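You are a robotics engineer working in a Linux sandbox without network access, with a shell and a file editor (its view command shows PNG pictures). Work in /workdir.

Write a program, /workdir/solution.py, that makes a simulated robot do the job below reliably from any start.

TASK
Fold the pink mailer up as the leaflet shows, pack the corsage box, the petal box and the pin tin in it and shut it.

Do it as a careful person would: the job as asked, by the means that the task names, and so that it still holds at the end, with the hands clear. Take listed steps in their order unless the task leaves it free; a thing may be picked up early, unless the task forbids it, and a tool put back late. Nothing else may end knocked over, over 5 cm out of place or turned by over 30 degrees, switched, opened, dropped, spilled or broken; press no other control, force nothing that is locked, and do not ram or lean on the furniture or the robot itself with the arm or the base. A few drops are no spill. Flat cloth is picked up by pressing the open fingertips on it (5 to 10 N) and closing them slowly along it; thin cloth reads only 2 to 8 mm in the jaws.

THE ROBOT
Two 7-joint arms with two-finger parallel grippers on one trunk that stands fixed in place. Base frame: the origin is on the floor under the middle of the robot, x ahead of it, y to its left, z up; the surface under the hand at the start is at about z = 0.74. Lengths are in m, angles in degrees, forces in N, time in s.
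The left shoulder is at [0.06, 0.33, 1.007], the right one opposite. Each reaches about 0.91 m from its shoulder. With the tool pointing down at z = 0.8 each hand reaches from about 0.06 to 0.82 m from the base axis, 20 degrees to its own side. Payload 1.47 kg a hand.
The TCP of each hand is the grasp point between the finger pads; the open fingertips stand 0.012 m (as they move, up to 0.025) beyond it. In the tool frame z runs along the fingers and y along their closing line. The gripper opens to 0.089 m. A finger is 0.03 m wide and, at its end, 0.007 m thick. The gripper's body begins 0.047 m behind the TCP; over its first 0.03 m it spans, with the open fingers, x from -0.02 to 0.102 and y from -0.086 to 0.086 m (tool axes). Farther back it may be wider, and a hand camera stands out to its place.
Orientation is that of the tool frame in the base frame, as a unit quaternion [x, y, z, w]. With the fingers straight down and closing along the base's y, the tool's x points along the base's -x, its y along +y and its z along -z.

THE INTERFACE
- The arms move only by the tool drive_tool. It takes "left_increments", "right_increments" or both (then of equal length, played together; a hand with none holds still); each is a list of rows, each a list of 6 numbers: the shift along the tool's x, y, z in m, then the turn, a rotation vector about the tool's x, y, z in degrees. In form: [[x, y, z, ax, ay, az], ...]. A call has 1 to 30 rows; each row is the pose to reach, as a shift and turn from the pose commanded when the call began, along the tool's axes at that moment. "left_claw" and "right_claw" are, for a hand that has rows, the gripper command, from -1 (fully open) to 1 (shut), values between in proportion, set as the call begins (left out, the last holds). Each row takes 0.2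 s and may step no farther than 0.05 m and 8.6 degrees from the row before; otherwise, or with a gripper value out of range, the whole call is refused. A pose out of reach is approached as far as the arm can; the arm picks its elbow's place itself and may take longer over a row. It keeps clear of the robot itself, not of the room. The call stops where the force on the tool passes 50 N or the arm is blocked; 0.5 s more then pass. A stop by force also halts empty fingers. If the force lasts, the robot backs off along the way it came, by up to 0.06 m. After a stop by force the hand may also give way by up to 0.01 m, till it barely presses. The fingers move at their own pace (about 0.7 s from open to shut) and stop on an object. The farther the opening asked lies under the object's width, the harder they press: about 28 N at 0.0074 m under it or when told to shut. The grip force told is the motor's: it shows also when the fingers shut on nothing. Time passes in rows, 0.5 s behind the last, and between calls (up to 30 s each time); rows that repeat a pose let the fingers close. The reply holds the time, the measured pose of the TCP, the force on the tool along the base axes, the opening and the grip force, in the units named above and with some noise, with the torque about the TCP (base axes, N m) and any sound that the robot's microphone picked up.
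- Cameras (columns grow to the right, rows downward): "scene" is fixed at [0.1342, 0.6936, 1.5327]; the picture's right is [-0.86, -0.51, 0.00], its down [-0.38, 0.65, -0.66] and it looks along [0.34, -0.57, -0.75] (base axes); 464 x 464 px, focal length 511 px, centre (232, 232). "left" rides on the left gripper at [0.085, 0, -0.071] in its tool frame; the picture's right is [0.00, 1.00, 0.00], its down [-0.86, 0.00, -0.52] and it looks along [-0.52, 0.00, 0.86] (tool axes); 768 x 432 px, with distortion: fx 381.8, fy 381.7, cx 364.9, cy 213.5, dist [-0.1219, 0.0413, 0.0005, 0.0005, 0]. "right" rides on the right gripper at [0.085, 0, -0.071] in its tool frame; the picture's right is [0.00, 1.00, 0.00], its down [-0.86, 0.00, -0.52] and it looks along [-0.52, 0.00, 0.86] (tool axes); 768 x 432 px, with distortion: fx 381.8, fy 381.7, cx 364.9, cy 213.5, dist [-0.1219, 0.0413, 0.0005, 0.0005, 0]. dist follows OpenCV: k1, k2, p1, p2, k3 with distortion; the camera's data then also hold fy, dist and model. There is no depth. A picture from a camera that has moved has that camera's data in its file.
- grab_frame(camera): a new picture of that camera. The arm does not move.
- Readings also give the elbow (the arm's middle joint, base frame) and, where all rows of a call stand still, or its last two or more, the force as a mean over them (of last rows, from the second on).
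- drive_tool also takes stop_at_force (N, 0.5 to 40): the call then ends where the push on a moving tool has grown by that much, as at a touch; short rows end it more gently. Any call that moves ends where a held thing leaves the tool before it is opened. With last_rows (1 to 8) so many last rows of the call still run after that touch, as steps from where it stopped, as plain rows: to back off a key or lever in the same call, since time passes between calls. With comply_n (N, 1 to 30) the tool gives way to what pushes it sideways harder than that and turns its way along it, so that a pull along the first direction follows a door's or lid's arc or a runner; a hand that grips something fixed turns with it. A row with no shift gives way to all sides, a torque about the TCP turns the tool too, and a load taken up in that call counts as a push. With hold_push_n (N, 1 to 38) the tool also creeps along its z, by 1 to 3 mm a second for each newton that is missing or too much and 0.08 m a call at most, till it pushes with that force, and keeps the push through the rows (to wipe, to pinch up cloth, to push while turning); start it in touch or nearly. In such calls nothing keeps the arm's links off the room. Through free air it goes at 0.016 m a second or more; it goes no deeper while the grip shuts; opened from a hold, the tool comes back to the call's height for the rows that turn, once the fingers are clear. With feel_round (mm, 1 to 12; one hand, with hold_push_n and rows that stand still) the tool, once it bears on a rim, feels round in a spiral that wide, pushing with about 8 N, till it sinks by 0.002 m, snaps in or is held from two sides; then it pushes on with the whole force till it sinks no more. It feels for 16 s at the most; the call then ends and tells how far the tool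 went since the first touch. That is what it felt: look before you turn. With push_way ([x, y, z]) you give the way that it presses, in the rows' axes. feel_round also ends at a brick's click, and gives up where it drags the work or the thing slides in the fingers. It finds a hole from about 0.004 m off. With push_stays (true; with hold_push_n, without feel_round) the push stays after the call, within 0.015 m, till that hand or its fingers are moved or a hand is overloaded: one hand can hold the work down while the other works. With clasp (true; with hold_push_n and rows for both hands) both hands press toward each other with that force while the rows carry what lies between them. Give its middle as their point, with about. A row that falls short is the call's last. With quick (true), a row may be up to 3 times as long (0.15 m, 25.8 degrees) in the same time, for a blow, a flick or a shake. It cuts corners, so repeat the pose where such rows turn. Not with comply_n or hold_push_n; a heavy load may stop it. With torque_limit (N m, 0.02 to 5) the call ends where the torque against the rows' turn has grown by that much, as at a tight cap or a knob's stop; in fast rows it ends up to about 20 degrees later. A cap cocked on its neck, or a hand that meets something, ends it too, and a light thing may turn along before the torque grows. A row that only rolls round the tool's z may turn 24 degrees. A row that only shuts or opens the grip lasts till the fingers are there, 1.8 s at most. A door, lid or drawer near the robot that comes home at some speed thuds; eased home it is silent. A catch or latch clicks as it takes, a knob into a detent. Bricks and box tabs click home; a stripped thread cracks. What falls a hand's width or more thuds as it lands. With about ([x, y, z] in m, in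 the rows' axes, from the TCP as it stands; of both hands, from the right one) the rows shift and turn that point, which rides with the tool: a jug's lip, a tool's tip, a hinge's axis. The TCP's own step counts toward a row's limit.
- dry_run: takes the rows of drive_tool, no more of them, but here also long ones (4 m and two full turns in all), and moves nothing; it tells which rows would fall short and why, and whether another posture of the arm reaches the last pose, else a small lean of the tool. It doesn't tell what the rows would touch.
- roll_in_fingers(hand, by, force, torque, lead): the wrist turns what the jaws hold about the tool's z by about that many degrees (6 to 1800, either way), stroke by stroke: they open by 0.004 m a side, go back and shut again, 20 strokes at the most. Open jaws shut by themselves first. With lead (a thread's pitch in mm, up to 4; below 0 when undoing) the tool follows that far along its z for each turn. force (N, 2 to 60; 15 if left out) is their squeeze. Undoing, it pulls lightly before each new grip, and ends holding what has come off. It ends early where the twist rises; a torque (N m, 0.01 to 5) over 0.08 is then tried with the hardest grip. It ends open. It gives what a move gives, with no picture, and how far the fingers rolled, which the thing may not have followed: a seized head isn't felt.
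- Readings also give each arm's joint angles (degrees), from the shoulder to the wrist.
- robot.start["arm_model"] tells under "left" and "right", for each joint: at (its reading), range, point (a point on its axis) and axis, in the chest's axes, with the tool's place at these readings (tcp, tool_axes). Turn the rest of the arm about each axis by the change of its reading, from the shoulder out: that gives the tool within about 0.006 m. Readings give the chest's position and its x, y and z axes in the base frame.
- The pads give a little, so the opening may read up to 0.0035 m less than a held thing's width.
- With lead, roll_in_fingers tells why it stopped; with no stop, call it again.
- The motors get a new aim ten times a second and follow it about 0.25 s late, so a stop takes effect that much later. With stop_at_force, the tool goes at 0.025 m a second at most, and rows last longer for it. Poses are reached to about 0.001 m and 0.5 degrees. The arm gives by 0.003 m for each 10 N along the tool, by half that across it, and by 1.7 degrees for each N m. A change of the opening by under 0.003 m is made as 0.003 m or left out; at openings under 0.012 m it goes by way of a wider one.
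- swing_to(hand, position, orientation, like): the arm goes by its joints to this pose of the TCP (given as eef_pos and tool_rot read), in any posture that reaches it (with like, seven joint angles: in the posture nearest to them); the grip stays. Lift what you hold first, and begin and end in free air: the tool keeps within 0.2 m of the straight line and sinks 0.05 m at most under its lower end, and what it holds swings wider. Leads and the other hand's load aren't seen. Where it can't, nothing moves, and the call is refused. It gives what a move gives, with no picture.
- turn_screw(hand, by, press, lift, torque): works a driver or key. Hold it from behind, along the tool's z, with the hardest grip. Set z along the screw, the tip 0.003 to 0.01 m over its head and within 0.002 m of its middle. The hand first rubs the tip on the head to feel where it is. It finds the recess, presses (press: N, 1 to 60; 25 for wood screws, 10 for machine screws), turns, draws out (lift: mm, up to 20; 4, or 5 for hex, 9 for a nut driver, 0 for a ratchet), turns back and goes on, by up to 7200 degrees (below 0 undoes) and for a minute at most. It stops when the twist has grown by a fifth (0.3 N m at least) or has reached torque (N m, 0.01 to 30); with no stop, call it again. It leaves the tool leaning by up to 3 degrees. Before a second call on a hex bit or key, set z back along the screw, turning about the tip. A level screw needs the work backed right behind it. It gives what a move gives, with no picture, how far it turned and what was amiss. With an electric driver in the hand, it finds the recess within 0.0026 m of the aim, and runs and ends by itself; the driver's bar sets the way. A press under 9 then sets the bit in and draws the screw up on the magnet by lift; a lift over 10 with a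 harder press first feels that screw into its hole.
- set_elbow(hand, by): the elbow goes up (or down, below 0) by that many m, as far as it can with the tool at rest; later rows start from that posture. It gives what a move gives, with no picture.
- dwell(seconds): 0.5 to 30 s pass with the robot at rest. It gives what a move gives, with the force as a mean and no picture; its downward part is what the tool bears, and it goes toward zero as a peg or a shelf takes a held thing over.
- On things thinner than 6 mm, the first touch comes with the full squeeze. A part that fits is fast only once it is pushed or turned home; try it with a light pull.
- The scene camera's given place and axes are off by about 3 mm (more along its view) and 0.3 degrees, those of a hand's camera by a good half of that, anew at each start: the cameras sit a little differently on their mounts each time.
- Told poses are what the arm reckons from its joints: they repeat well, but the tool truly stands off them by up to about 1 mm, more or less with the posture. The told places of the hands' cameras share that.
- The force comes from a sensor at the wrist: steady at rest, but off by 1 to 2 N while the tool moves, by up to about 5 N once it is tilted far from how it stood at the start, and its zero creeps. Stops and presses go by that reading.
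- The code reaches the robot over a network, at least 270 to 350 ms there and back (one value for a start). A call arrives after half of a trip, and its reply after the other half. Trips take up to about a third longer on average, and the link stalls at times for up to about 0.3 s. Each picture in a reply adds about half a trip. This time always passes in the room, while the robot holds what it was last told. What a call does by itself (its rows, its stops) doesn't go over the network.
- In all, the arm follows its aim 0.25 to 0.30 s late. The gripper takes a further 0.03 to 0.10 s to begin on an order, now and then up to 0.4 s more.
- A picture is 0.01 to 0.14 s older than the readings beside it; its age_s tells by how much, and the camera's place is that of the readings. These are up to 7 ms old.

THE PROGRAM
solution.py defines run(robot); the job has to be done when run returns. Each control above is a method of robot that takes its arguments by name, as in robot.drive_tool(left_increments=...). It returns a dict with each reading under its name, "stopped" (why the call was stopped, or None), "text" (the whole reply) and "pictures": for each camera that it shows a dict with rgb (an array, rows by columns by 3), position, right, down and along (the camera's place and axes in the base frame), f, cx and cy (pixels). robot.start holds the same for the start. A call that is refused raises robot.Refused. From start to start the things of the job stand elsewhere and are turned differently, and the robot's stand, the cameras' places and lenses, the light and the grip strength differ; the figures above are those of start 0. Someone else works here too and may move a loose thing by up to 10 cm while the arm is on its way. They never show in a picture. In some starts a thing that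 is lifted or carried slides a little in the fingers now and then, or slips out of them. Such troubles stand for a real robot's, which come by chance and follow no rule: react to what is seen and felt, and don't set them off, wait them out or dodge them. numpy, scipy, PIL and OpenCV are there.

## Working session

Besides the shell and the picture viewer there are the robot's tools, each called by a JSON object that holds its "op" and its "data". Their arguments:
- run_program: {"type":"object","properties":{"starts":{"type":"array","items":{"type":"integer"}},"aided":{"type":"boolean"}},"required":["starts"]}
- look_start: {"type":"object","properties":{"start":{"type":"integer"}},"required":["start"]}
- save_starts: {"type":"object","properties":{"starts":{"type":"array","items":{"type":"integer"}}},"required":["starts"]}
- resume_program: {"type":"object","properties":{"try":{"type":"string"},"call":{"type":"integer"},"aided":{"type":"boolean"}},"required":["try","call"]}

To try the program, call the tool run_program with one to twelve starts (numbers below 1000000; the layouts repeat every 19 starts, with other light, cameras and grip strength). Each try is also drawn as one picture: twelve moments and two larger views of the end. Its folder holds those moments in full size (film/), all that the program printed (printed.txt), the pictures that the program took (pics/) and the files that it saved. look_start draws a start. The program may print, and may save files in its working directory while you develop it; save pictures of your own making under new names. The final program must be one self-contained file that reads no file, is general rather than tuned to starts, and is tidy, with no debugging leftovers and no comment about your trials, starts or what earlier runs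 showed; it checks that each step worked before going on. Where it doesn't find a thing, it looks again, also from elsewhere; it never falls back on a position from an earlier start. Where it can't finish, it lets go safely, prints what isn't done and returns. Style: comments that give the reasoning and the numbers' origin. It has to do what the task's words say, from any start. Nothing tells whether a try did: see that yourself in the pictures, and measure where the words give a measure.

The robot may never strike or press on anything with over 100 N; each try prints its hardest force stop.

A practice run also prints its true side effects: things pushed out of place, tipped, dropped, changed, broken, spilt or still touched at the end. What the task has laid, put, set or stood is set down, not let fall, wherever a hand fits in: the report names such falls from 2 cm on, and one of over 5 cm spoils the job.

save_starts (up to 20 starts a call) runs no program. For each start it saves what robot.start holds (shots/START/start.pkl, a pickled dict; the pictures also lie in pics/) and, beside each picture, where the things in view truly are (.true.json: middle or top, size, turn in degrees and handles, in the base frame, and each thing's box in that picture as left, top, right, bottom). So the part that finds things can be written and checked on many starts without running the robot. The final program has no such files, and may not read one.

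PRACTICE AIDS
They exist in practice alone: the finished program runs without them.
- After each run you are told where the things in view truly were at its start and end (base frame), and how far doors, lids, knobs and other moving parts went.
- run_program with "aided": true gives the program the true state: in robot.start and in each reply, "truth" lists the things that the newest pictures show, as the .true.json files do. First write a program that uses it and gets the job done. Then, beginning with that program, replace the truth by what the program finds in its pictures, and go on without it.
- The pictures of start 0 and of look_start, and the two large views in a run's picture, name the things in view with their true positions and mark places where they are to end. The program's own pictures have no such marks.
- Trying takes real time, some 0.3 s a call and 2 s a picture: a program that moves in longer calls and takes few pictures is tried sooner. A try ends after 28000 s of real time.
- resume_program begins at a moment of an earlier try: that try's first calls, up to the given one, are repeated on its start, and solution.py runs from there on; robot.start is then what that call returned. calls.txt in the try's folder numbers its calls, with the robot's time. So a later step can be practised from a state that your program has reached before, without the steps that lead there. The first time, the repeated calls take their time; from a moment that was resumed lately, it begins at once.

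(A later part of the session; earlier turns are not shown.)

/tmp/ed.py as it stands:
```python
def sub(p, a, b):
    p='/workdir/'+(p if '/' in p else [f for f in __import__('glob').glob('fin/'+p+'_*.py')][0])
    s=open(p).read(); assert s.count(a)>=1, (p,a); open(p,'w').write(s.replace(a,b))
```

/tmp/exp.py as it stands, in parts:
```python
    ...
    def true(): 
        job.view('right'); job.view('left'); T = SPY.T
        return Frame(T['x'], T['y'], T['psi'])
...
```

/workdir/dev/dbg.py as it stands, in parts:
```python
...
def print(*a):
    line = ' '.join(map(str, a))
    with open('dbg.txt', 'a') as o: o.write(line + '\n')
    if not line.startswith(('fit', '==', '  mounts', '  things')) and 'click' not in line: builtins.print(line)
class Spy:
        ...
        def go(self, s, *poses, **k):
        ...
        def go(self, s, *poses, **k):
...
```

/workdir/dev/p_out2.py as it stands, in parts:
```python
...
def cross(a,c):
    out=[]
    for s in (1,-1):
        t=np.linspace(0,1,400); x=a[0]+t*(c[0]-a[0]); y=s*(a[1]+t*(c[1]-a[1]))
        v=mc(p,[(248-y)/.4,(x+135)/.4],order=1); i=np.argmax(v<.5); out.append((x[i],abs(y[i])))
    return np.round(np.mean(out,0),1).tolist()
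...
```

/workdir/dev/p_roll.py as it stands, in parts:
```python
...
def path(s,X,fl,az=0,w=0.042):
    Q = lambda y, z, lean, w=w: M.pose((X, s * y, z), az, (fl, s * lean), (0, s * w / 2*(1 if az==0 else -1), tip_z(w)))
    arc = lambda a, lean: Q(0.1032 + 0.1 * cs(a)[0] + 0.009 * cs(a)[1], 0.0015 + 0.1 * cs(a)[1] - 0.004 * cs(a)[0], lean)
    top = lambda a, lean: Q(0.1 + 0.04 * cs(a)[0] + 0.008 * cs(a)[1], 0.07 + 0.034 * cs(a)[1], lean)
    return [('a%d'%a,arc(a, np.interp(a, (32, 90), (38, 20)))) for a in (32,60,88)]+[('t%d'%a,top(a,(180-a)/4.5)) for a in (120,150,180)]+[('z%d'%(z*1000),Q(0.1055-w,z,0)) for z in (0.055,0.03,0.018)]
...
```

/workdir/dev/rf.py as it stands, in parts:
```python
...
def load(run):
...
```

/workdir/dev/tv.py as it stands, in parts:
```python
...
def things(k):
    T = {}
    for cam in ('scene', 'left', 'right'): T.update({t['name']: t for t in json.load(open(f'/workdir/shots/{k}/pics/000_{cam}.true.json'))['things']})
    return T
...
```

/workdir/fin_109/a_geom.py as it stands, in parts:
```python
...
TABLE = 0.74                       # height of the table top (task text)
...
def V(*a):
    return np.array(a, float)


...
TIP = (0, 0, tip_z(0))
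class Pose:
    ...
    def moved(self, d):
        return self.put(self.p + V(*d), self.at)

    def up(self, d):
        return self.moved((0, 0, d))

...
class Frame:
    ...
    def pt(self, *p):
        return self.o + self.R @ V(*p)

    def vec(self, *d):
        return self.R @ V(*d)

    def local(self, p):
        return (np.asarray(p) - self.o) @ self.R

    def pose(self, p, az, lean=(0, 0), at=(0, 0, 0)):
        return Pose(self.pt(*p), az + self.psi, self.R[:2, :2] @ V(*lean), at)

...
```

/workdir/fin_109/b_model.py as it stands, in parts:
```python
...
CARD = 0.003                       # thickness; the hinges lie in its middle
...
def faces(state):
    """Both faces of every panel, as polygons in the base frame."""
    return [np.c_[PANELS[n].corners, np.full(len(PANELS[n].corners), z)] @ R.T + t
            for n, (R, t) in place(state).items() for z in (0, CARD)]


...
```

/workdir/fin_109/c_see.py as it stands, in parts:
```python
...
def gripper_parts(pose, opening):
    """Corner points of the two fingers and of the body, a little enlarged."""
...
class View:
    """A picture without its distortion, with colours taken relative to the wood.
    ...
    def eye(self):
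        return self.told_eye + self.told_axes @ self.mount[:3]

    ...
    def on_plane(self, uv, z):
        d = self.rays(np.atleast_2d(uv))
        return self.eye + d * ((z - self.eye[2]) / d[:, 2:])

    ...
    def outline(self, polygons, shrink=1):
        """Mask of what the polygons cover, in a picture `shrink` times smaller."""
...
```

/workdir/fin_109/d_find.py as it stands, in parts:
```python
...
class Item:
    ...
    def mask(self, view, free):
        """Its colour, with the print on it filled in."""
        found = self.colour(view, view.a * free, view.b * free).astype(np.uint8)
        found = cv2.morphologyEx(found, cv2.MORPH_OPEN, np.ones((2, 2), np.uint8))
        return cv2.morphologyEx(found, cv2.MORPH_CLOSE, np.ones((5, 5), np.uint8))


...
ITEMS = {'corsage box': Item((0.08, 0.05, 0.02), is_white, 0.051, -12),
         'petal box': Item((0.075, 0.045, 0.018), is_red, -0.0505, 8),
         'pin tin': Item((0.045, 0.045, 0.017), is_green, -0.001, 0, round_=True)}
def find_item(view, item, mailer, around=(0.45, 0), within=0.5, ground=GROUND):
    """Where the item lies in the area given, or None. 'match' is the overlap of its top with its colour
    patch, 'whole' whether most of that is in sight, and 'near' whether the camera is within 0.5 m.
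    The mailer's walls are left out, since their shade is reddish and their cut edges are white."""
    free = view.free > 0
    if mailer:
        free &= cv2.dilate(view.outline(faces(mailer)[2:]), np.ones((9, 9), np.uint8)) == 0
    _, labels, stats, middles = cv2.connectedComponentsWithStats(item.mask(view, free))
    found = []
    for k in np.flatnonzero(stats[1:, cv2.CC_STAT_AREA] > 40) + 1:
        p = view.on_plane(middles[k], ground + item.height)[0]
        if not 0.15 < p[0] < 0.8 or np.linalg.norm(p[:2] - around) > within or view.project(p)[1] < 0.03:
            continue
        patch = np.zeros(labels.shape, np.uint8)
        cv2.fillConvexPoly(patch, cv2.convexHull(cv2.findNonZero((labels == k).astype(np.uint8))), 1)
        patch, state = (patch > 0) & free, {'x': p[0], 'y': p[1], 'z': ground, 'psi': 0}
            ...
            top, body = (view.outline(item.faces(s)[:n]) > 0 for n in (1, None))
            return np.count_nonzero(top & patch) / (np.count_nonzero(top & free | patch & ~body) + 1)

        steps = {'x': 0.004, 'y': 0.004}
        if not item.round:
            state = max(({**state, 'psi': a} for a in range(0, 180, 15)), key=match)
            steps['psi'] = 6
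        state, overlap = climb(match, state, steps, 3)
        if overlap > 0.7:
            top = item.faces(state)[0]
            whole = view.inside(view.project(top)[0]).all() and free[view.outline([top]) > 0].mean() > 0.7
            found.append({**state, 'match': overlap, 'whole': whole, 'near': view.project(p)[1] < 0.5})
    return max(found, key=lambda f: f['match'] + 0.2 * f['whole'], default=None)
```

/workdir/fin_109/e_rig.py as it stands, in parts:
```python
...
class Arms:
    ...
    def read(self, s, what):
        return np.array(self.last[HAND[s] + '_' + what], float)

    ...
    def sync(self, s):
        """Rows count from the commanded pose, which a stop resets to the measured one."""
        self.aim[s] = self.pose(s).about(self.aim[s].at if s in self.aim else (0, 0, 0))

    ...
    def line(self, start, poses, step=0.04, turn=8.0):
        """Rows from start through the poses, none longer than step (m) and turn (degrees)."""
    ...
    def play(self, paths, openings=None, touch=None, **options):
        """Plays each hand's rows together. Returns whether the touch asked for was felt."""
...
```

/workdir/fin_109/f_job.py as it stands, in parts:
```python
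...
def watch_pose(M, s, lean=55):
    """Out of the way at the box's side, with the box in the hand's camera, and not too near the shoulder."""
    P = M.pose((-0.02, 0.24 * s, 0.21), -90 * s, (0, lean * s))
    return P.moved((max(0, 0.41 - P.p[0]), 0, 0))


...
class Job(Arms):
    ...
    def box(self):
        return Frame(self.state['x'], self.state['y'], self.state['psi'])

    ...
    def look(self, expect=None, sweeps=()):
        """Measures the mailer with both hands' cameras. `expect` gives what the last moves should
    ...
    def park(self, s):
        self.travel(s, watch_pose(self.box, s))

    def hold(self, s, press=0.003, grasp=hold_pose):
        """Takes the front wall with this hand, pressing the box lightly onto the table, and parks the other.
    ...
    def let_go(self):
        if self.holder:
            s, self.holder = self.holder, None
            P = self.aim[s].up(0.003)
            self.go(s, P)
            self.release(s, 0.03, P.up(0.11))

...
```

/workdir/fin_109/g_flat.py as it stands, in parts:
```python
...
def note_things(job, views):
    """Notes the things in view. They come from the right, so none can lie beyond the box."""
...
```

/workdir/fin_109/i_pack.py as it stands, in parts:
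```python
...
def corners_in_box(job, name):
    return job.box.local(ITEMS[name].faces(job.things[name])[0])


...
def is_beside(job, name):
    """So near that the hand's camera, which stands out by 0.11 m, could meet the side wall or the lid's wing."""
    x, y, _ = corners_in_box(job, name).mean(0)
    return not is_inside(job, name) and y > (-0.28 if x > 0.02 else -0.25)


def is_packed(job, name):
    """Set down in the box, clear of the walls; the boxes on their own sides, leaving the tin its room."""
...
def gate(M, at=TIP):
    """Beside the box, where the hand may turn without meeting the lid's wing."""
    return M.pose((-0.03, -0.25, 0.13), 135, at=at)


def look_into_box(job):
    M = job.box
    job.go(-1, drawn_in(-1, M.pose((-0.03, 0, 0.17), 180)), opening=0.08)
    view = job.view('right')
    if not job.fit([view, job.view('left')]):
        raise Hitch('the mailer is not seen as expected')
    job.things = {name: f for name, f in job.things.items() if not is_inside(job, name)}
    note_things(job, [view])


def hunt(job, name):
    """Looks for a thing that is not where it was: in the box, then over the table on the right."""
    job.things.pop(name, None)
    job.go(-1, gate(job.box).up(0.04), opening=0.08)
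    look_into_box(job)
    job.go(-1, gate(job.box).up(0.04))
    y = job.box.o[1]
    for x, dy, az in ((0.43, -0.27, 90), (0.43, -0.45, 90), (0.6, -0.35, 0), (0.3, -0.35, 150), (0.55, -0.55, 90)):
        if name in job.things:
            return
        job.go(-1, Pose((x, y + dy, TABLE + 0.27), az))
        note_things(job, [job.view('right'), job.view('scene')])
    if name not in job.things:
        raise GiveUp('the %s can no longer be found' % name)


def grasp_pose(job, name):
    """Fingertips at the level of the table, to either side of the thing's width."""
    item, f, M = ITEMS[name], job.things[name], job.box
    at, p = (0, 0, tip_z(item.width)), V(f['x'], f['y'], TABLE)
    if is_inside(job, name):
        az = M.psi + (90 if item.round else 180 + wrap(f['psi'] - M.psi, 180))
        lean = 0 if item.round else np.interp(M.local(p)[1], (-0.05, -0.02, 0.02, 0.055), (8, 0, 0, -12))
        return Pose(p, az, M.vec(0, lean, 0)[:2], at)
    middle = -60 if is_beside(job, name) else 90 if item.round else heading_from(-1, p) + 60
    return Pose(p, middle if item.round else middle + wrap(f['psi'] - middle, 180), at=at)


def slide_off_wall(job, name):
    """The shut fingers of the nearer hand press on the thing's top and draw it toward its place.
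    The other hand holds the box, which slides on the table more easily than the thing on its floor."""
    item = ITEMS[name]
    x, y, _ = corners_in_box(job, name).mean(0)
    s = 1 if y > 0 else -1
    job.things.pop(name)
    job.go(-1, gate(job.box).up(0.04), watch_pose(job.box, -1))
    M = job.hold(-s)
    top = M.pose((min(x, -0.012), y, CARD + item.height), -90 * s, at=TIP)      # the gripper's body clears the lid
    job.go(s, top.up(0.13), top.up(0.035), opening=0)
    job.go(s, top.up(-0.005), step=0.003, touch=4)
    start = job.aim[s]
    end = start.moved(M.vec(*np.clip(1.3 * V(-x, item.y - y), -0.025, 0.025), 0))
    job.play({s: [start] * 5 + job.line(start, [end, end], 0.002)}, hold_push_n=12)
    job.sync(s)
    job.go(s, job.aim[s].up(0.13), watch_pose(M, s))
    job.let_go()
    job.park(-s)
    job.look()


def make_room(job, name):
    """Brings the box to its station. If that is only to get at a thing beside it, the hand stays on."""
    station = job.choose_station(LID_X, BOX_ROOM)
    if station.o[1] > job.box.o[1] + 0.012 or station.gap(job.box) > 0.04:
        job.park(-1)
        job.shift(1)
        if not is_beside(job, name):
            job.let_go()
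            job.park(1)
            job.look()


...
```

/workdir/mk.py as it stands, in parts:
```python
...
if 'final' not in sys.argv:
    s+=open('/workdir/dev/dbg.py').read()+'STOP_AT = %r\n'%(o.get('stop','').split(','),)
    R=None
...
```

View /tmp/a.png

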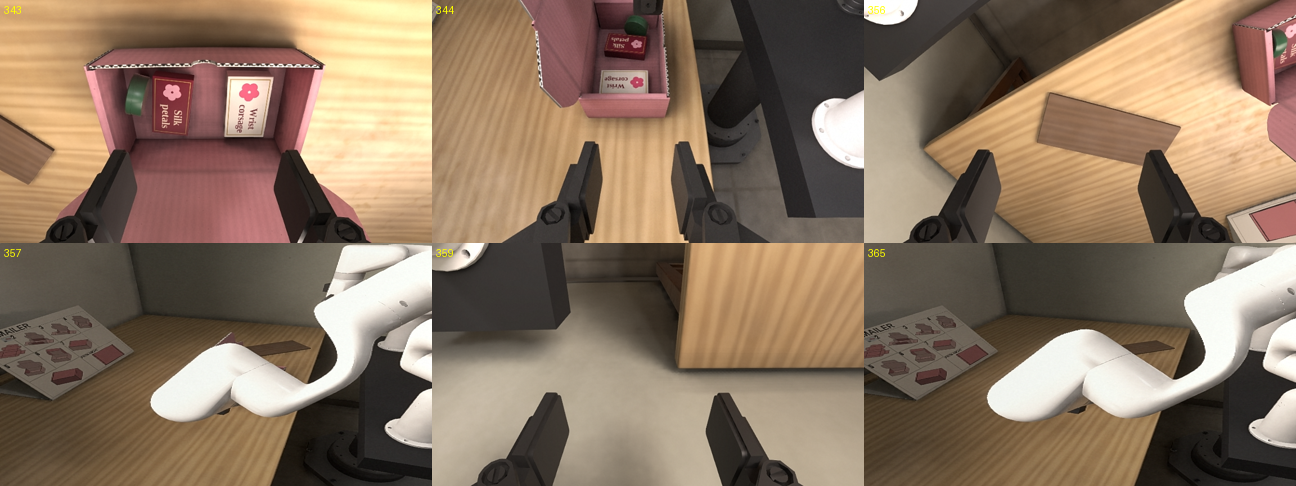

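```bash
cd /workdir && grep -l "left the tool" runs/*/printed.txt | tr '\n' ' '; echo; grep -h "left the tool" runs/{065,076,088,099,104,105}*/printed.txt 2>/dev/null | cut -c1-70; ls runs | tail -30 | tr '\n' ' '; grep -n "def note_things" -A22 fin/*.py; sed -n '1,75p' fin/c_see.py
```

```text
runs/012_start0/printed.txt runs/023_start0/printed.txt runs/024_start0/printed.txt runs/026_start0/printed.txt runs/031_start0/printed.txt runs/033_start0/printed.txt runs/035_start0/printed.txt runs/040_start0/printed.txt runs/052_start4/printed.txt runs/058_start17/printed.txt runs/063_start11/printed.txt runs/064_start16/printed.txt runs/064_start57/printed.txt runs/066_start102/printed.txt runs/073_start105/printed.txt runs/075_start13/printed.txt runs/075_start16/printed.txt runs/075_start7/printed.txt runs/076_start111/printed.txt runs/076_start116/printed.txt runs/076_start118/printed.txt runs/077_start116/printed.txt runs/088_start126/printed.txt runs/104_start155/printed.txt runs/111_start147/printed.txt 
packing the corsage box: stopped in row 6 (right hand): the held thing
packing the petal box: stopped in row 14 (right hand): the held thing 
packing the petal box: stopped in row 2 (right hand): the held thing l
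packing the petal box: stopped in row 2 (right hand): the held thing l
packing the petal box: stopped in row 2 (right hand): the held thing l
packing the petal box: stopped in row 2 (right hand): the held thing l
packing the pin tin: stopped in row 5 (right hand): the held thing lef
packing the petal box: stopped in row 26 (right hand): the held thing 
packing the pin tin: stopped in row 4 (right hand): the held thing lef
099_start141 099_start142 099_start143 099_start144 099_start145 099_start146 099_start147 100_start139 100_start147 101_start147 102_start147 103_start139 104_start148 104_start149 104_start150 104_start151 104_start152 104_start153 104_start154 104_start155 104_start156 104_start157 105_start150 106_start150 107_start147 108_start147 109_start147 110_start147 111_start147 112_start147 fin/g_flat.py:5:def note_things(job, views):
fin/g_flat.py-6-    """Notes the things in view. They come from the right, so none can lie beyond the box."""
fin/g_flat.py-7-    for name, item in ITEMS.items():
fin/g_flat.py-8-        found = [f for f in (find_item(v, item, job.state) for v in views) if f and f['whole'] and f['match'] > 0.78
fin/g_flat.py-9-                 and not (job.state and job.box.local(V(f['x'], f['y'], 0))[1] > 0.1)]
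fin/g_flat.py-10-        if found:
fin/g_flat.py-11-            job.things[name] = max(found, key=lambda f: f['match'] + 0.1 * f['near'])
fin/g_flat.py-12-
fin/g_flat.py-13-
fin/g_flat.py-14-def over_blank(job, shift=(0, 0, 0)):
fin/g_flat.py-15-    """Both cameras above the blank, as far as the arms reach, looking back over its front half at the table's edge."""
fin/g_flat.py-16-    def above(s):
fin/g_flat.py-17-        p = V(min(job.box.o[0] + 0.07, 0.6), job.box.o[1] + 0.12 * s, TABLE + 0.22) + shift
fin/g_flat.py-18-        return [Pose(p - V(*cs(heading_from(s, p)), 0) * max(0, beyond_reach(s, p) + 0.03), 0)]
fin/g_flat.py-19-
fin/g_flat.py-20-    job.both(above(1), above(-1), openings={1: 0, -1: 0})
fin/g_flat.py-21-
fin/g_flat.py-22-
fin/g_flat.py-23-def survey(job):
fin/g_flat.py-24-    """Finds the things, the blank and the table's edge."""
fin/g_flat.py-25-    views = [job.view(camera, job.robot.start) for camera in job.mounts]
fin/g_flat.py-26-    job.swing(-1, Pose((0.42, -0.24, TABLE + 0.27), 0))
fin/g_flat.py-27-    job.swing(1, Pose((0.45, 0.32, TABLE + 0.27), 0))


# ---------------------------------------------------------------- pictures

def chroma(rgb):
    """log(r/g), log(b/g) and log brightness: shade leaves the first two alone,
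    and a colour cast only adds a constant to them."""
    L = np.log(cv2.GaussianBlur(rgb.astype(np.float32), (0, 0), 0.7) + 4)
    return L[..., 0] - L[..., 1], L[..., 2] - L[..., 1], L.mean(-1)


def gripper_parts(pose, opening):
    """Corner points of the two fingers and of the body, a little enlarged."""
    def block(*levels):
        return np.array([(x, y, z) for z, xs, ys in levels for x in xs for y in ys]) @ pose.R.T + pose.tcp

    tip, w, x = tip_z(opening) + 0.002, opening / 2, (-0.017, 0.017)
    return [block((tip, x, s * V(w - 0.002, w + 0.009)), (tip - 0.012, x, s * V(w - 0.002, w + 0.016)),
                  (tip - 0.055, x, s * V(w - 0.002, w + 0.027))) for s in HAND] + [
        block((-0.035, (-0.028, 0.028), (-0.065, 0.065)), (-0.25, (-0.05, 0.05), (-0.055, 0.055)))]


class View:
    """A picture without its distortion, with colours taken relative to the wood.
    `mount` corrects the camera's told place (m) and axes (degrees), in its own axes."""

    def __init__(self, picture, mount, wood=None, blocks=()):
        self.mount = mount
        self.f, self.c = V(picture['f'], picture.get('fy', picture['f'])), V(picture['cx'], picture['cy'])
        self.rgb = np.ascontiguousarray(picture['rgb'])
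        if picture.get('dist') is not None:
            K = np.array([[self.f[0], 0, self.c[0]], [0, self.f[1], self.c[1]], [0, 0, 1]])
            self.rgb = cv2.undistort(self.rgb, K, V(*picture['dist']))
        self.told_eye = V(*picture['position'])
        self.told_axes = np.array([picture[k] for k in ('right', 'down', 'along')], float).T
        self.size = V(*self.rgb.shape[1::-1])
        self.free = np.ones(self.rgb.shape[:2], np.float32)      # 0 where a gripper hides the view
        for points in blocks:
            uv, depth = self.project(points)
            if depth.min() > 0.02:
                cv2.fillConvexPoly(self.free, cv2.convexHull(np.round(uv).astype(np.int32)), 0)
        colours = chroma(self.rgb)
        self.wood_colour = self.table_colour(colours) if wood is None else wood
        self.a, self.b, self.light = (c - float(w) for c, w in zip(colours, self.wood_colour))
        self.full = cv2.GaussianBlur(self.rgb[..., 0], (0, 0), 0.7) > 245      # red is at the camera's limit
        self.pink, self.wood, self.card = self.materials()

    def materials(self):
        """How pink and how wooden each pixel is, and a score for its being of the mailer.
        Against the wood at (0, 0), pink lies at (0.12, 0.33) and white or grey at (-0.18, 0.28)."""
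        a, b, full = self.a, self.b, self.full
        pink = np.minimum.reduce([(b + 0.4 * a) / 0.34, (a + 0.17) / 0.28, (a + 0.64 * b) / 0.33])
        # The lamp's sheen on the wood adds white, and brightness with it.
        sheen = np.clip((0.28 * b - 0.18 * a) / 0.11, 0, np.clip(self.light + 0.1, 0, 0.5))
        wood = 1.6 - np.hypot(a + 0.18 * sheen, b - 0.28 * sheen) / 0.11
        # Where red is full, only b tells anything, and pink fades to white.
        faded = np.where(full, np.maximum(pink, np.minimum((b - 0.14) / 0.24, 0.75)), pink)
        wood = np.where(full & (a < 0), (0.29 - b) / 0.08, wood)
        lit = np.clip((self.light + 2.1) / 0.4, 0, 1) * self.free
        pink, faded, wood = (np.clip(layer, 0, 1) * lit for layer in (pink, faded, wood))
        # The robot is white too, so white speaks for the mailer only where even the wood's red is full.
        glaring = (full & (b < 0.2)).mean() > 0.02
        return faded, wood, (faded if glaring else pink) - 0.6 * wood - 0.25 * self.free

    def table_colour(self, colours):
        """The wood is the yellowest of the large patches on the table in front of the robot."""
        x, y = np.meshgrid(np.linspace(0.33, 0.68, 60), np.linspace(-0.45, 0.6, 150))
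        uv, depth = self.project(np.c_[x.ravel(), y.ravel(), np.full(x.size, TABLE)])
        u, v = np.round(uv[self.inside(uv) & (depth > 0.02)]).astype(int).T
        c = np.stack([layer[v, u] for layer in colours], 1)[self.free[v, u] > 0]
        middle = np.median(c[c[:, 1] <= np.percentile(c[:, 1], 20)], 0)
        for _ in range(3):
            middle = np.median(c[np.linalg.norm(c[:, :2] - middle[:2], axis=1) < 0.12], 0)
        return middle
```

```bash
cd /workdir && cat fin/k_run.py; ls dev; cat dev/smoke.py
```

```text
# ---------------------------------------------------------------- the job

WALLS_X = 0.48    # where the arms have the most room round the side walls
LID_X = 0.44      # nearer, so that the left arm reaches behind the upright lid
FLAP_IN = 70      # from this angle on, the steering finger can take the flap in
WING_IN = 78      # from this angle on, a wing's rounded edge guides it into the box


def move_box(job, s, *station):
    job.choose_station(*station)
    job.achieve('moving the box', lambda: job.box.gap(job.station) < 0.015, Job.drag, s)


def fold_walls(job):
    """The leaflet's steps 2 to 5."""
    deeper = iter(np.arange(0, 0.1, 0.0025))      # each new try bends a fold a little farther

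    def front_up():
        return job.angle('front') > 33

    job.achieve('calibrating the cameras', lambda: job.calibrated, calibrate)
    job.achieve('lifting the front wall', front_up, lift_front)
    job.achieve('creasing the front wall', lambda: job.angle('front') > 81,
                lambda job: crease_front(job, 0.0215 - next(deeper)))
    deeper = iter(np.arange(0, 0.1, 0.004))
    job.achieve('folding the back wall', lambda: job.angle('back') > 80 and 70 < job.lid_angle < 97,
                lambda job: fold_back(job, 0.073 - next(deeper)))
    for s, turn in ((1, 100), (-1, 0)):           # farther left, the box must turn for the left wrist to get round
        move_box(job, -s, WALLS_X, BLANK, turn)
        job.achieve('folding the %s ears' % HAND[s],
                    lambda: min(job.angle(ear_name(s, end)) for end in (1, -1)) >= EAR_IN, fold_ears, s)
    for s in (-1, 1):
        job.achieve('raising the %s side' % HAND[s], lambda: job.angle(SIDE[s] + ' outer') > 33, raise_side, s)
    for s in (1, -1):
        job.achieve('locking the %s wall' % HAND[s], lambda: job.tabs[s] >= 2, lock_side, s)


def lock_side(job, s):
    if not job.tabs[-s] and job.angle('back') < 86:
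        square_back(job, s)
    roll_side(job, s)


def pack_things(job):
    move_box(job, 1, LID_X, BOX_ROOM)
    for name in [*ITEMS, *ITEMS]:         # twice, as setting one down may shift another
        job.achieve('packing the ' + name, lambda: is_packed(job, name), pack, name, tries=8)


def close_box(job):
    """The leaflet's steps 6 and 7."""
    job.choose_station(LID_X, BOX_ROOM)
    job.achieve('folding the wings and the flap',
                lambda: min(job.angle('L wing'), job.angle('R wing')) >= WING_IN and job.angle('flap') >= FLAP_IN,
                fold_lid_parts)
    job.achieve('shutting the lid', lambda: job.lid_angle > 177, shut_lid)


def run(robot):
    job = Job(robot)
    stages = [('finding the things', survey), ('folding the mailer', fold_walls),
              ('packing', pack_things), ('shutting the mailer', close_box)]
    for i, (_, stage) in enumerate(stages):
        try:
            stage(job)
        except (GiveUp, Hitch) as reason:
            print('Stopped: %s. Not done: %s.' % (reason, ', '.join(name for name, _ in stages[i:])))
            try:
                job.clear()
            except Hitch as hitch:
                print('The hands could not be raised: %s.' % hitch)
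            return
    print('The mailer is folded, packed and shut.')
arm.py
base.py
blank_avg.png
dbg.py
e1.py
e10.py
e2.py
e3.py
e4.py
e5.py
e6.py
e7.py
e8.py
e9.py
edges.json
geo.py
grip.py
ik1.py
lay.py
mock.py
null.py
p_col.py
p_ear.py
p_flap.py
p_in.py
p_lid.py
p_out.py
p_out2.py
p_pack.py
p_roll.py
rf.py
s1.py
s2.py
s3.py
sl.py
smoke.py
t1.py
t2.py
t3.py
t4.py
t5.py
t6.py
t7.py
t8.py
t9.py
top.py
tv.py
vis.py
x1.py
x2.py
x3.py
x4.py
import sys,os,runpy; sys.argv=['x','0','0.2']
src=open('/workdir/dev/mock.py').read().split("LIM=")[0]; exec(src)
os.chdir('/tmp')
class Stop(Exception): pass
_o=R.out
def out(s,n):
    if s.n>9: raise Stop
    return dict(_o(s,n),time=s.n)
R.out=out
try: runpy.run_path('/workdir/solution.py')['run'](R(0))
except Stop: print('smoke ok')
```

```bash
cd /workdir && ls /tmp/*.py | tr '\n' ' '; cat runs/112_start147/pics/356_right.json | head -c 700; echo; python - <<'E'
import glob,json
for s in range(19):
    for f in glob.glob('shots/%d/pics/*scene.true.json'%s):
        T=json.load(open(f)); T=T if isinstance(T,list) else T.get('things',T)
        print(s,[(t['name'][:3],[round(v,2) for v in t['centre'][:2]]) for t in T if t['name'] in('corsage box','pin tin')])
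E
grep -n "edge" fin/g_flat.py | head -20; grep -n "def rows_clear_of_wall" -B2 -A22 fin/*.py | cut -d- -f3- | cut -c1-140
```

```text
/tmp/appr.py /tmp/e1.py /tmp/e2.py /tmp/e3.py /tmp/e4.py /tmp/e5.py /tmp/e6.py /tmp/ed.py /tmp/exp.py /tmp/mont.py /tmp/ov.py /tmp/p.py /tmp/p1.py /tmp/p2.py /tmp/p3.py /tmp/p4.py /tmp/p5.py /tmp/p6.py /tmp/probe.py /tmp/q.py /tmp/s1.py /tmp/s2.py /tmp/s3.py /tmp/s4.py /tmp/s5.py /tmp/s6.py /tmp/s7.py /tmp/sheet.py /tmp/t.py /tmp/x.py /tmp/y.py /tmp/z.py {"position": [0.2257, -0.1069, 1.0801], "right": [0.4993, 0.8664, 0.002], "down": [0.7423, -0.429, 0.5148], "along": [0.4469, -0.2557, -0.8573], "f": 381.8, "cx": 364.9, "cy": 213.5, "fy": 381.7, "dist": [-0.1219, 0.0413, 0.0005, 0.0005, 0], "model": "radial", "age_s": 0.045}
0 [('cor', [0.52, -0.18]), ('pin', [0.35, -0.18])]
1 [('cor', [0.45, -0.22]), ('pin', [0.62, -0.21])]
2 [('cor', [0.43, -0.27]), ('pin', [0.6, -0.3])]
3 [('cor', [0.33, -0.24]), ('pin', [0.49, -0.3])]
4 [('cor', [0.61, -0.28]), ('pin', [0.52, -0.13])]
5 [('cor', [0.6, -0.16]), ('pin', [0.53, -0.32])]
6 [('cor', [0.57, -0.18]), ('pin', [0.45, -0.06])]
7 [('cor', [0.27, -0.15]), ('pin', [0.44, -0.17])]
8 [('cor', [0.51, 0.0]), ('pin', [0.61, -0.14])]
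9 [('cor', [0.56, -0.26]), ('pin', [0.45, -0.14])]
10 [('cor', [0.41, -0.17]), ('pin', [0.58, -0.12])]
11 [('cor', [0.33, -0.3]), ('pin', [0.5, -0.31])]
12 [('cor', [0.4, -0.39]), ('pin', [0.36, -0.22])]
13 [('cor', [0.51, -0.21]), ('pin', [0.39, -0.09])]
14 [('cor', [0.53, -0.1]), ('pin', [0.41, -0.22])]
15 [('cor', [0.44, -0.09]), ('pin', [0.54, -0.23])]
16 [('cor', [0.57, -0.19]), ('pin', [0.57, -0.36])]
17 [('cor', [0.39, -0.4]), ('pin', [0.53, -0.31])]
18 [('cor', [0.47, -0.24]), ('pin', [0.34, -0.13])]
15:    """Both cameras above the blank, as far as the arms reach, looking back over its front half at the table's edge."""
24:    """Finds the things, the blank and the table's edge."""
41:        job.edge = table_edge(views, WORK_Y)
42:        if job.fit(views) and job.edge:
44:    raise GiveUp("the blank or the table's edge was not found")
84:def at_edge(job, gap):
85:    """The blank's frame when its front edge lies this far behind the table's."""
86:    y = job.choose_station(job.edge.o[0] + 0.125 + gap, BLANK).o[1]
87:    return Frame(*job.edge.pt(0.125 + gap, y - WORK_Y, 0)[:2], job.edge.psi)
93:    M = slide_blank(job, at_edge(job, 0.008))
100:    state, _, share, _ = fit_edges(views, job.state, {'x': 0.01, 'y': 0.01, 'psi': 3}, mounts)
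101:    edge = table_edge(views[:4], WORK_Y)
102:    if share < 0.7 or not edge:
106:    job.state, job.edge, job.calibrated = state, edge, True
119:    return job.choose_station(max(x, job.edge.o[0] + 0.138), BLANK)
124:    table's edge, onto a waiting finger of the right, which scoops it up, pinches it and bends it upright."""
126:    if M.gap(at_edge(job, 0.008)) > 0.014:
127:        M = slide_blank(job, at_edge(job, 0.008))
128:    F = Frame(*job.edge.pt(0.125 - 0.013, job.edge.local(M.o)[1], 0)[:2], job.edge.psi)
        return rows

fin/e_rig.py:146:    def rows_clear_of_wall(self, rows):
        """How many of these rows the right arm can play before its elbow nears the room's wall.
        If that is none, the elbow is first turned up, which brings it back over the shoulder."""
        def count(y=ELBOW_Y):
            limit = min(y, self.read(-1, 'elbow')[1] - 0.005)
            elbows = self.linkage[-1].elbows(self.read(-1, 'joint angles'), rows)
            return next((i for i, elbow in enumerate(elbows) if elbow[1] < limit), len(rows))

        if count() < min(3, len(rows)):
            self.call('set_elbow', hand='right', by=0.3)
            if self.last['stopped'] or 'out of reach' in self.last['text']:
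                self.sync(-1)
            if count(ELBOW_Y - 0.035) < min(2, len(rows)):
                raise Hitch('the right elbow would come too near the wall')
        return max(count(), 2)

    def play(self, paths, openings=None, touch=None, **options):
        """Plays each hand's rows together. Returns whether the touch asked for was felt."""
        n = max(map(len, paths.values()))
        paths, misses = {s: list(rows) + [rows[-1]] * (n - len(rows)) for s, rows in paths.items()}, 0
        while any(paths.values()):
            n = self.rows_clear_of_wall(paths[-1][:30]) if -1 in paths else 30
            arguments = {'stop_at_force': touch} if touch else dict(options)
```

```bash
cd /workdir && cat > /tmp/ring.py <<'E'
import sys,glob,json,re,os
from multiprocessing import Pool
src=''.join(open(f).read() for f in sorted(glob.glob('/workdir/fin/*.py')))
exec(src)
from PIL import Image
def ring(v,item,f):
    body=v.outline(item.faces(f)); r=max(2,int(0.12*math.sqrt((body>0).sum())))
    k=lambda n:np.ones((2*n+1,2*n+1),np.uint8)
    m=(cv2.dilate(body,k(2*r))>0)&(cv2.dilate(body,k(r))==0)
    return (((v.a>-0.1)|v.full)&(v.free>0))[m].mean()
def one(run):
    out=[];woods={}
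    for p in sorted(glob.glob(run+'/pics/*.png')):
        cam=p[:-4].split('_')[-1]; n=int(os.path.basename(p).split('_')[0])
        if cam=='left': continue
        if not os.path.exists(p[:-4]+'.json'): continue
        pic=json.load(open(p[:-4]+'.json')); pic['rgb']=np.array(Image.open(p).convert('RGB'))
        blocks=[]
        if cam=='right':
            y=V(*pic['right']); d=V(*pic['down']); a=V(*pic['along'])
            z=0.857*a-0.515*d; x=np.cross(y,z); R=np.c_[x,y,z]
            class P: pass
            P.R=R; P.tcp=V(*pic['position'])-R@V(0.085,0,-0.071)
            blocks=gripper_parts(P,0.08)
        try: v=View(pic,np.zeros(6),woods.get(cam),blocks)
        except Exception as e: continue
        woods[cam]=v.wood_colour
        for name,item in ITEMS.items():
            f=find_item(v,item,{})
            if f and f['whole'] and f['match']>0.78: out.append((round(ring(v,item,f),2),os.path.basename(run),n,cam,name[:3],round(f['x'],2),round(f['y'],2),round(f['match'],2)))
    return out
runs=sorted(r for a in sys.argv[1:] for r in glob.glob('/workdir/runs/%s*'%a))
with Pool(os.cpu_count()) as P: res=sum(P.map(one,runs),[])
res.sort(); print(len(res))
print(np.histogram([r[0] for r in res],np.arange(0,1.11,0.1))[0])
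for r in res[:40]: print(*r)
E
nproc; time python /tmp/ring.py 112 104 099 088 2>&1 | tail -45
```

```text
2
1081
[  3   1   0   0  19  14  14  43 257 149 581]
0.0 112_start147 315 right cor 0.26 -0.26 0.85
0.0 112_start147 347 right cor 0.25 -0.2 0.8
0.0 112_start147 382 right cor 0.25 -0.2 0.83
0.13 104_start151 9 right cor 0.15 -0.1 0.88
0.4 104_start157 4 scene pet 0.58 -0.24 0.79
0.41 088_start123 9 right cor 0.3 0.17 0.97
0.42 088_start123 13 right cor 0.3 0.18 0.97
0.42 088_start123 296 right cor 0.3 -0.29 0.93
0.42 088_start128 13 right cor 0.3 0.16 0.98
0.42 099_start144 22 right pin 0.26 -0.3 0.81
0.43 088_start128 9 right cor 0.3 0.16 0.98
0.46 099_start142 9 right cor 0.3 0.17 0.98
0.46 104_start151 42 right pin 0.34 -0.13 0.95
0.47 088_start123 23 right cor 0.3 0.19 0.97
0.47 099_start142 13 right cor 0.3 0.17 0.98
0.47 104_start148 13 right pin 0.24 -0.3 0.85
0.48 088_start121 6 scene pet 0.35 -0.17 0.86
0.48 088_start121 7 scene pet 0.35 -0.17 0.86
0.48 088_start123 30 right cor 0.3 0.17 0.97
0.48 088_start123 32 right cor 0.3 0.17 0.97
0.48 099_start142 29 right cor 0.3 0.17 0.97
0.49 099_start142 22 right cor 0.3 0.18 0.98
0.49 099_start142 32 right cor 0.3 0.17 0.97
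0.55 104_start149 0 scene pet 0.55 -0.27 0.87
0.56 088_start123 0 scene pet 0.51 -0.18 0.78
0.56 104_start156 24 right cor 0.33 -0.03 0.92
0.56 104_start156 41 right cor 0.33 -0.03 0.93
0.57 088_start127 54 right pet 0.45 -0.16 0.99
0.57 088_start129 390 right cor 0.44 0.07 0.78
0.57 104_start156 43 right cor 0.33 -0.03 0.93
0.58 088_start127 401 right cor 0.43 0.07 0.79
0.58 099_start139 41 right pet 0.51 -0.12 0.99
0.58 104_start156 31 right cor 0.33 -0.03 0.94
0.59 088_start125 9 right cor 0.33 -0.31 0.99
0.6 088_start120 40 right pet 0.51 -0.12 0.98
0.6 088_start121 23 right cor 0.27 -0.15 0.96
0.6 104_start151 127 right cor 0.27 0.11 0.81
0.61 088_start121 25 right cor 0.27 -0.15 0.96
0.62 099_start142 4 scene pet 0.49 -0.2 0.83
0.62 099_start144 9 right cor 0.33 -0.31 0.97
real	0m48.923s
user	1m26.015s
sys	0m1.529s
```

```bash
cd /workdir && sed -n '75,112p' fin/c_see.py; sed -n '23,48p' fin/g_flat.py; cat /tmp/ed.py; python3 --version
```

```text
    @property
    def eye(self):
        return self.told_eye + self.told_axes @ self.mount[:3]

    @property
    def axes(self):
        return self.told_axes @ spin(self.mount[3:], 1)

    def project(self, points):
        q = (points - self.eye) @ self.axes
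        return self.c + self.f * q[..., :2] / np.maximum(q[..., 2:], 0.01), q[..., 2]

    def rays(self, uv):
        return np.c_[(uv - self.c) / self.f, np.ones(len(uv))] @ self.axes.T

    def on_plane(self, uv, z):
        d = self.rays(np.atleast_2d(uv))
        return self.eye + d * ((z - self.eye[2]) / d[:, 2:])

    def inside(self, uv, margin=0):
        return ((uv >= margin) & (uv <= self.size - 1 - margin)).all(-1)

    def sample(self, layer, uv):
        uv = uv.astype(np.float32)
        return cv2.remap(layer, uv[..., 0], uv[..., 1], cv2.INTER_LINEAR, borderMode=cv2.BORDER_REPLICATE)

    def outline(self, polygons, shrink=1):
        """Mask of what the polygons cover, in a picture `shrink` times smaller."""
        mask = np.zeros((int(self.size[1]) // shrink, int(self.size[0]) // shrink), np.uint8)
        uv, depth = self.project(np.concatenate(polygons))
        uv = np.round(np.clip((uv + 0.5) / shrink - 0.5, -4000, 4000) * 16).astype(np.int32)
        ends = np.cumsum([len(p) for p in polygons])
        for i, j in zip(np.r_[0, ends], ends):
            if depth[i:j].min() > 0.02:
                cv2.fillConvexPoly(mask, uv[i:j], 1, shift=4)
        return mask

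def survey(job):
    """Finds the things, the blank and the table's edge."""
    views = [job.view(camera, job.robot.start) for camera in job.mounts]
    job.swing(-1, Pose((0.42, -0.24, TABLE + 0.27), 0))
    job.swing(1, Pose((0.45, 0.32, TABLE + 0.27), 0))
    note_things(job, views)
    for x, y in ((0.6, -0.2), (0.45, -0.3), (0.6, -0.05)):
        if len(job.things) == len(ITEMS):
            break
        job.go(-1, Pose((x, y, TABLE + 0.3), 0))
        note_things(job, [job.view('right'), job.view('scene')])
    if len(job.things) < len(ITEMS):
        raise GiveUp('not found: ' + ', '.join(set(ITEMS) - set(job.things)))

    for shift in ((0, 0, 0), (-0.04, 0.03, 0.06), (0.03, -0.03, 0.1)):
        job.state = search_mailer([job.view(camera) for camera in job.mounts], {})
        over_blank(job, shift)
        views = [job.view(HAND[s]) for s in HAND]
        job.edge = table_edge(views, WORK_Y)
        if job.fit(views) and job.edge:
            return
    raise GiveUp("the blank or the table's edge was not found")


def slide_blank(job, goal):
    """Slides and turns the blank with a shut hand pressed on each side flap. Card grips the table about
def sub(p, a, b):
    p='/workdir/'+(p if '/' in p else [f for f in __import__('glob').glob('fin/'+p+'_*.py')][0])
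    s=open(p).read(); assert s.count(a)>=1, (p,a); open(p,'w').write(s.replace(a,b))
Python 3.13.15
```

```bash
cd /workdir && python - <<'E'
s=open('/tmp/ring.py').read()
a=s.index('def ring'); b=s.index('def one')
s=s[:a]+'''def ring(v,item,f):
    body=v.outline(item.faces(f))
    m=cv2.dilate(body,np.ones((21,21),np.uint8))>body
    return (((v.a>-0.1)|v.full)&(v.free>0))[m].mean()
'''+s[b:].replace('res[:40]','res[:22]')
open('/tmp/ring.py','w').write(s)
E
python /tmp/ring.py 112 104 099 088 076 2>&1 | tail -25
```

```text
1397
[  4   1   1   6  17  16   8  64 278 672 330]
0.0 112_start147 315 right cor 0.26 -0.26 0.85
0.0 112_start147 347 right cor 0.25 -0.2 0.8
0.0 112_start147 382 right cor 0.25 -0.2 0.83
0.07 076_start118 368 right cor 0.26 -0.21 0.89
0.14 104_start151 9 right cor 0.15 -0.1 0.88
0.3 076_start118 40 right cor 0.32 -0.04 0.91
0.33 076_start118 50 right cor 0.32 -0.03 0.91
0.35 076_start118 24 right cor 0.33 -0.03 0.91
0.35 076_start118 48 right cor 0.33 -0.03 0.92
0.36 076_start118 31 right cor 0.33 -0.03 0.94
0.37 088_start129 390 right cor 0.44 0.07 0.78
0.39 076_start118 448 right cor 0.42 0.07 0.8
0.4 088_start127 401 right cor 0.43 0.07 0.79
0.41 104_start157 4 scene pet 0.58 -0.24 0.79
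0.42 088_start123 296 right cor 0.3 -0.29 0.93
0.43 088_start123 9 right cor 0.3 0.17 0.97
0.44 088_start123 13 right cor 0.3 0.18 0.97
0.44 088_start128 13 right cor 0.3 0.16 0.98
0.45 088_start128 9 right cor 0.3 0.16 0.98
0.46 088_start123 23 right cor 0.3 0.19 0.97
0.47 088_start123 30 right cor 0.3 0.17 0.97
0.47 099_start142 9 right cor 0.3 0.17 0.98
```

```bash
cd /workdir && python - <<'E'
exec(open('/tmp/ed.py').read())
sub('g','''    """Notes the things in view. They come from the right, so none can lie beyond the box."""
    for name, item in ITEMS.items():
        found = [f for f in (find_item(v, item, job.state) for v in views) if f and f['whole'] and f['match'] > 0.78
                 and not (job.state and job.box.local(V(f['x'], f['y'], 0))[1] > 0.1)]
''','''    """Notes the things in view. They lie on the table and come from the right, so none is beyond the box."""
    def likely(f):
        p = V(f['x'], f['y'], TABLE)
        astray = (job.state and job.box.local(p)[1] > 0.1) or (job.edge and job.edge.local(p)[0] < 0)
        return f['whole'] and f['match'] > 0.78 and not astray

    for name, item in ITEMS.items():
        found = [f for f in (find_item(v, item, job.state) for v in views) if f and likely(f)]
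''')
sub('d','''    The mailer's walls are left out, since their shade is reddish and their cut edges are white."""
    free = view.free > 0
''','''    The mailer's walls are left out, since their shade is reddish and their cut edges are white.
    Patches of the room's grey are told by having no wood, board or card round them."""
    free = view.free > 0
    warm = free & ((view.a > -0.1) | view.full)
''')
sub('d','''        if overlap > 0.7:
            top = item.faces(state)[0]
''','''        body, top = view.outline(item.faces(state)), item.faces(state)[0]
        if overlap > 0.7 and warm[cv2.dilate(body, np.ones((21, 21), np.uint8)) > body].mean() > 0.2:
''')
sub('i','''    note_things(job, [view])


def hunt(job, name):
    """Looks for a thing that is not where it was: in the box, then over the table on the right."""
    job.things.pop(name, None)
    job.go(-1, gate(job.box).up(0.04), opening=0.08)
    look_into_box(job)
    job.go(-1, gate(job.box).up(0.04))
''','''    note_things(job, [view])
    return view


def draw_along(job, top, way):
    """The shut fingers of the nearer hand press on a thing's top and draw it this way (both in the box's axes).
    The other hand holds the box, which slides on the table more easily than the thing on its floor."""
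    s = 1 if top[1] > 0 else -1
    job.go(-1, gate(job.box).up(0.04), watch_pose(job.box, -1))
    M = job.hold(-s)
    P = M.pose((min(top[0], -0.012), *top[1:]), -90 * s, at=TIP)        # the gripper's body clears the lid
    job.go(s, P.up(0.13), P.up(0.035), opening=0)
    job.go(s, P.up(-0.01), step=0.003, touch=4)
    start = job.aim[s]
    end = start.moved(M.vec(*way, 0))
    job.play({s: [start] * 5 + job.line(start, [end, end], 0.002)}, hold_push_n=12)
    job.sync(s)
    job.go(s, job.aim[s].up(0.13), watch_pose(M, s))
    job.let_go()
    job.park(-s)
    job.look()


def topple(job, item, view):
    """A tin that fell into the box may stand on its edge, showing its colour on half as much as its top.
    It tips over once its top is drawn 0.016 m across; drawn aslant, it does so whichever way it faces."""
    room = np.array([job.box.pt(x, y, 0.035) for x, y in ((-0.06, -0.095), (0.06, -0.095), (0.06, 0.095), (-0.06, 0.095))])
    v, u = np.nonzero(item.mask(view, view.outline([room]) * view.free))
    if len(u) < 0.2 * (item.width * view.f[0] / (view.eye[2] - TABLE)) ** 2:
        return False
    top = job.box.local(view.on_plane(V(u.mean(), v.mean()), TABLE + 0.035)[0])[:2]
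    draw_along(job, (*top, CARD + item.width), -0.022 * np.sign(top))
    return True


def hunt(job, name):
    """Looks for a thing that is not where it was: in the box, then over the table on the right."""
    job.things.pop(name, None)
    for _ in range(3):
        job.go(-1, gate(job.box).up(0.04), opening=0.08)
        view = look_into_box(job)
        if name in job.things or not (ITEMS[name].round and topple(job, ITEMS[name], view)):
            break
    job.go(-1, gate(job.box).up(0.04))
''')
s=open('fin/i_pack.py').read()
a=s.index('def slide_off_wall'); b=s.index('def make_room')
s=s[:a]+s[b:]
s=s.replace('''        slide_off_wall(job, name)
        return
''','''        x, y, _ = corners_in_box(job, name).mean(0)
        job.things.pop(name)
        draw_along(job, (x, y, CARD + item.height), np.clip(1.3 * V(-x, item.y - y), -0.025, 0.025))
        return
''')
open('fin/i_pack.py','w').write(s)
sub('dev/dbg.py','slide_off_wall','draw_along')
E
python mk.py resume=100_start147:266:drop_pin_-75,pack_things,close_box; awk 'length>125' fin/*.py
```

```text
2098 lines
```

{"op": "resume_program", "data": {"try": "100_start147", "call": 266, "aided": true}}

```text
start 147: the program ran to its end; ended at 1065 s after 337 calls; force stops 0; side effects: order pins was dropped, not set down; pin tin was let fall 8 cm into its place; picture: runs/113_start147/film.png
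truly, at the start (base frame, m): pink mailer middle [0.524, 0.228, 0.741], turned -78.0 degrees; corsage box middle [0.531, -0.099, 0.756], turned -46.0 degrees; pink mailer inside top [0.528, 0.229, 0.743], turned -78.0 degrees; petal box middle [0.47, -0.159, 0.755], turned -46.0 degrees; pin tin middle [0.409, -0.218, 0.754], turned -46.0 degrees; pink mailer front wall middle [0.434, 0.208, 0.741], turned to 0.0 degrees (shut 90.0, open 0.0); order board middle [0.47, -0.159, 0.743], turned -46.0 degrees; pink mailer right front ear middle [0.462, 0.084, 0.741], turned to -0.0 degrees (shut 90.0, open 0.0); pink mailer left front ear middle [0.407, 0.333, 0.741], turned to -0.0 degrees (shut 90.0, open 0.0); pink mailer right outer wall middle [0.553, 0.096, 0.741], turned to 0.0 degrees (shut 90.0, open 0.0); pink mailer right wall top middle [0.56, 0.062, 0.741], turned to 0.0 degrees (shut 90.0, open 0.0); pink mailer left outer wall middle [0.495, 0.36, 0.741], turned to 0.0 degrees (shut 90.0, open 0.0); pink mailer back wall middle [0.615, 0.248, 0.741], turned to -0.0 degrees (shut 90.0, open 0.0); pink mailer right inner wall middle [0.568, 0.028, 0.741], turned to 0.0 degrees (shut 90.0, open 0.0); pink mailer left wall top middle [0.488, 0.394, 0.741], turned to 0.0 degrees (shut 90.0, open 0.0); pink mailer right back ear middle [0.641, 0.123, 0.741], turned to 0.0 degrees (shut 90.0, open 0.0)
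truly, at the end (base frame, m): pink mailer middle [0.447, 0.199, 0.741], turned -91.0 degrees; corsage box middle [0.451, 0.248, 0.753], turned -1.0 degrees; pink mailer inside top [0.451, 0.198, 0.743], turned -91.0 degrees; petal box middle [0.451, 0.175, 0.752], turned -5.0 degrees; pin tin middle [0.439, 0.144, 0.764], turned -46.0 degrees; pink mailer right lid wing middle [0.518, 0.082, 0.864], turned to 0.1 degrees (shut 90.0, open 0.0); pink mailer left lid wing middle [0.518, 0.313, 0.865], turned to 6.8 degrees (shut 90.0, open 0.0); pink mailer right wall top middle [0.445, 0.098, 0.804], turned to 91.3 degrees (shut 90.0, open 0.0); pink mailer left wall top middle [0.448, 0.299, 0.804], turned to 92.9 degrees (shut 90.0, open 0.0); pink mailer right outer wall middle [0.445, 0.095, 0.773], turned to 89.6 degrees (shut 90.0, open 0.0); pink mailer left outer wall middle [0.448, 0.302, 0.773], turned to 89.6 degrees (shut 90.0, open 0.0); pink mailer right front ear middle [0.411, 0.099, 0.772], turned to 89.5 degrees (shut 90.0, open 0.0); pink mailer left front ear middle [0.414, 0.299, 0.772], turned to 89.5 degrees (shut 90.0, open 0.0); pink mailer right inner wall middle [0.445, 0.102, 0.773], turned to 88.0 degrees (shut 90.0, open 0.0); pink mailer left inner wall middle [0.448, 0.295, 0.773], turned to 86.4 degrees (shut 90.0, open 0.0); pink mailer right back ear middle [0.48, 0.098, 0.772], turned to 89.5 degrees (shut 90.0, open 0.0)
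truly, parts that move: pink mailer front wall turns from 90 (shut) to 0 (open) degrees: 0 at the start, 0 to 90.3 on the way, 89.7 at the end; pink mailer right front ear turns from 90 (shut) to 0 (open) degrees: -0 at the start, -0 to 89.5 on the way, 89.5 at the end; pink mailer left front ear turns from 90 (shut) to 0 (open) degrees: -0 at the start, -0 to 89.5 on the way, 89.5 at the end; pink mailer right outer wall turns from 90 (shut) to 0 (open) degrees: 0 at the start, 0 to 89.6 on the way, 89.6 at the end; pink mailer right wall top turns from 90 (shut) to 0 (open) degrees: 0 at the start, 0 to 92.7 on the way, 91.3 at the end; pink mailer left outer wall turns from 90 (shut) to 0 (open) degrees: 0 at the start, 0 to 89.6 on the way, 89.6 at the end; pink mailer back wall turns from 90 (shut) to 0 (open) degrees: -0 at the start, -0 to 89.6 on the way, 89.6 at the end; pink mailer right inner wall turns from 90 (shut) to 0 (open) degrees: 0 at the start, 0 to 88 on the way, 88 at the end
packing the pin tin: dropped for the test; looking again
packing the pin tin: trying again
packing the pin tin: trying again
packing the pin tin: the pin tin is not seen under the hand; looking again
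packing the pin tin: trying again
packing the pin tin: the pin tin is not seen under the hand; looking again
packing the pin tin: trying again
packing the pin tin: the pin tin is not seen under the hand; looking again
packing the pin tin: trying again
packing the pin tin: the pin tin is not seen under the hand; looking again
packing the pin tin: trying again
packing the pin tin: the pin tin is not seen under the hand; looking again
packing the pin tin: trying again
packing the pin tin: the pin tin is not seen under the hand; looking again
Stopped packing the pin tin did not work
```

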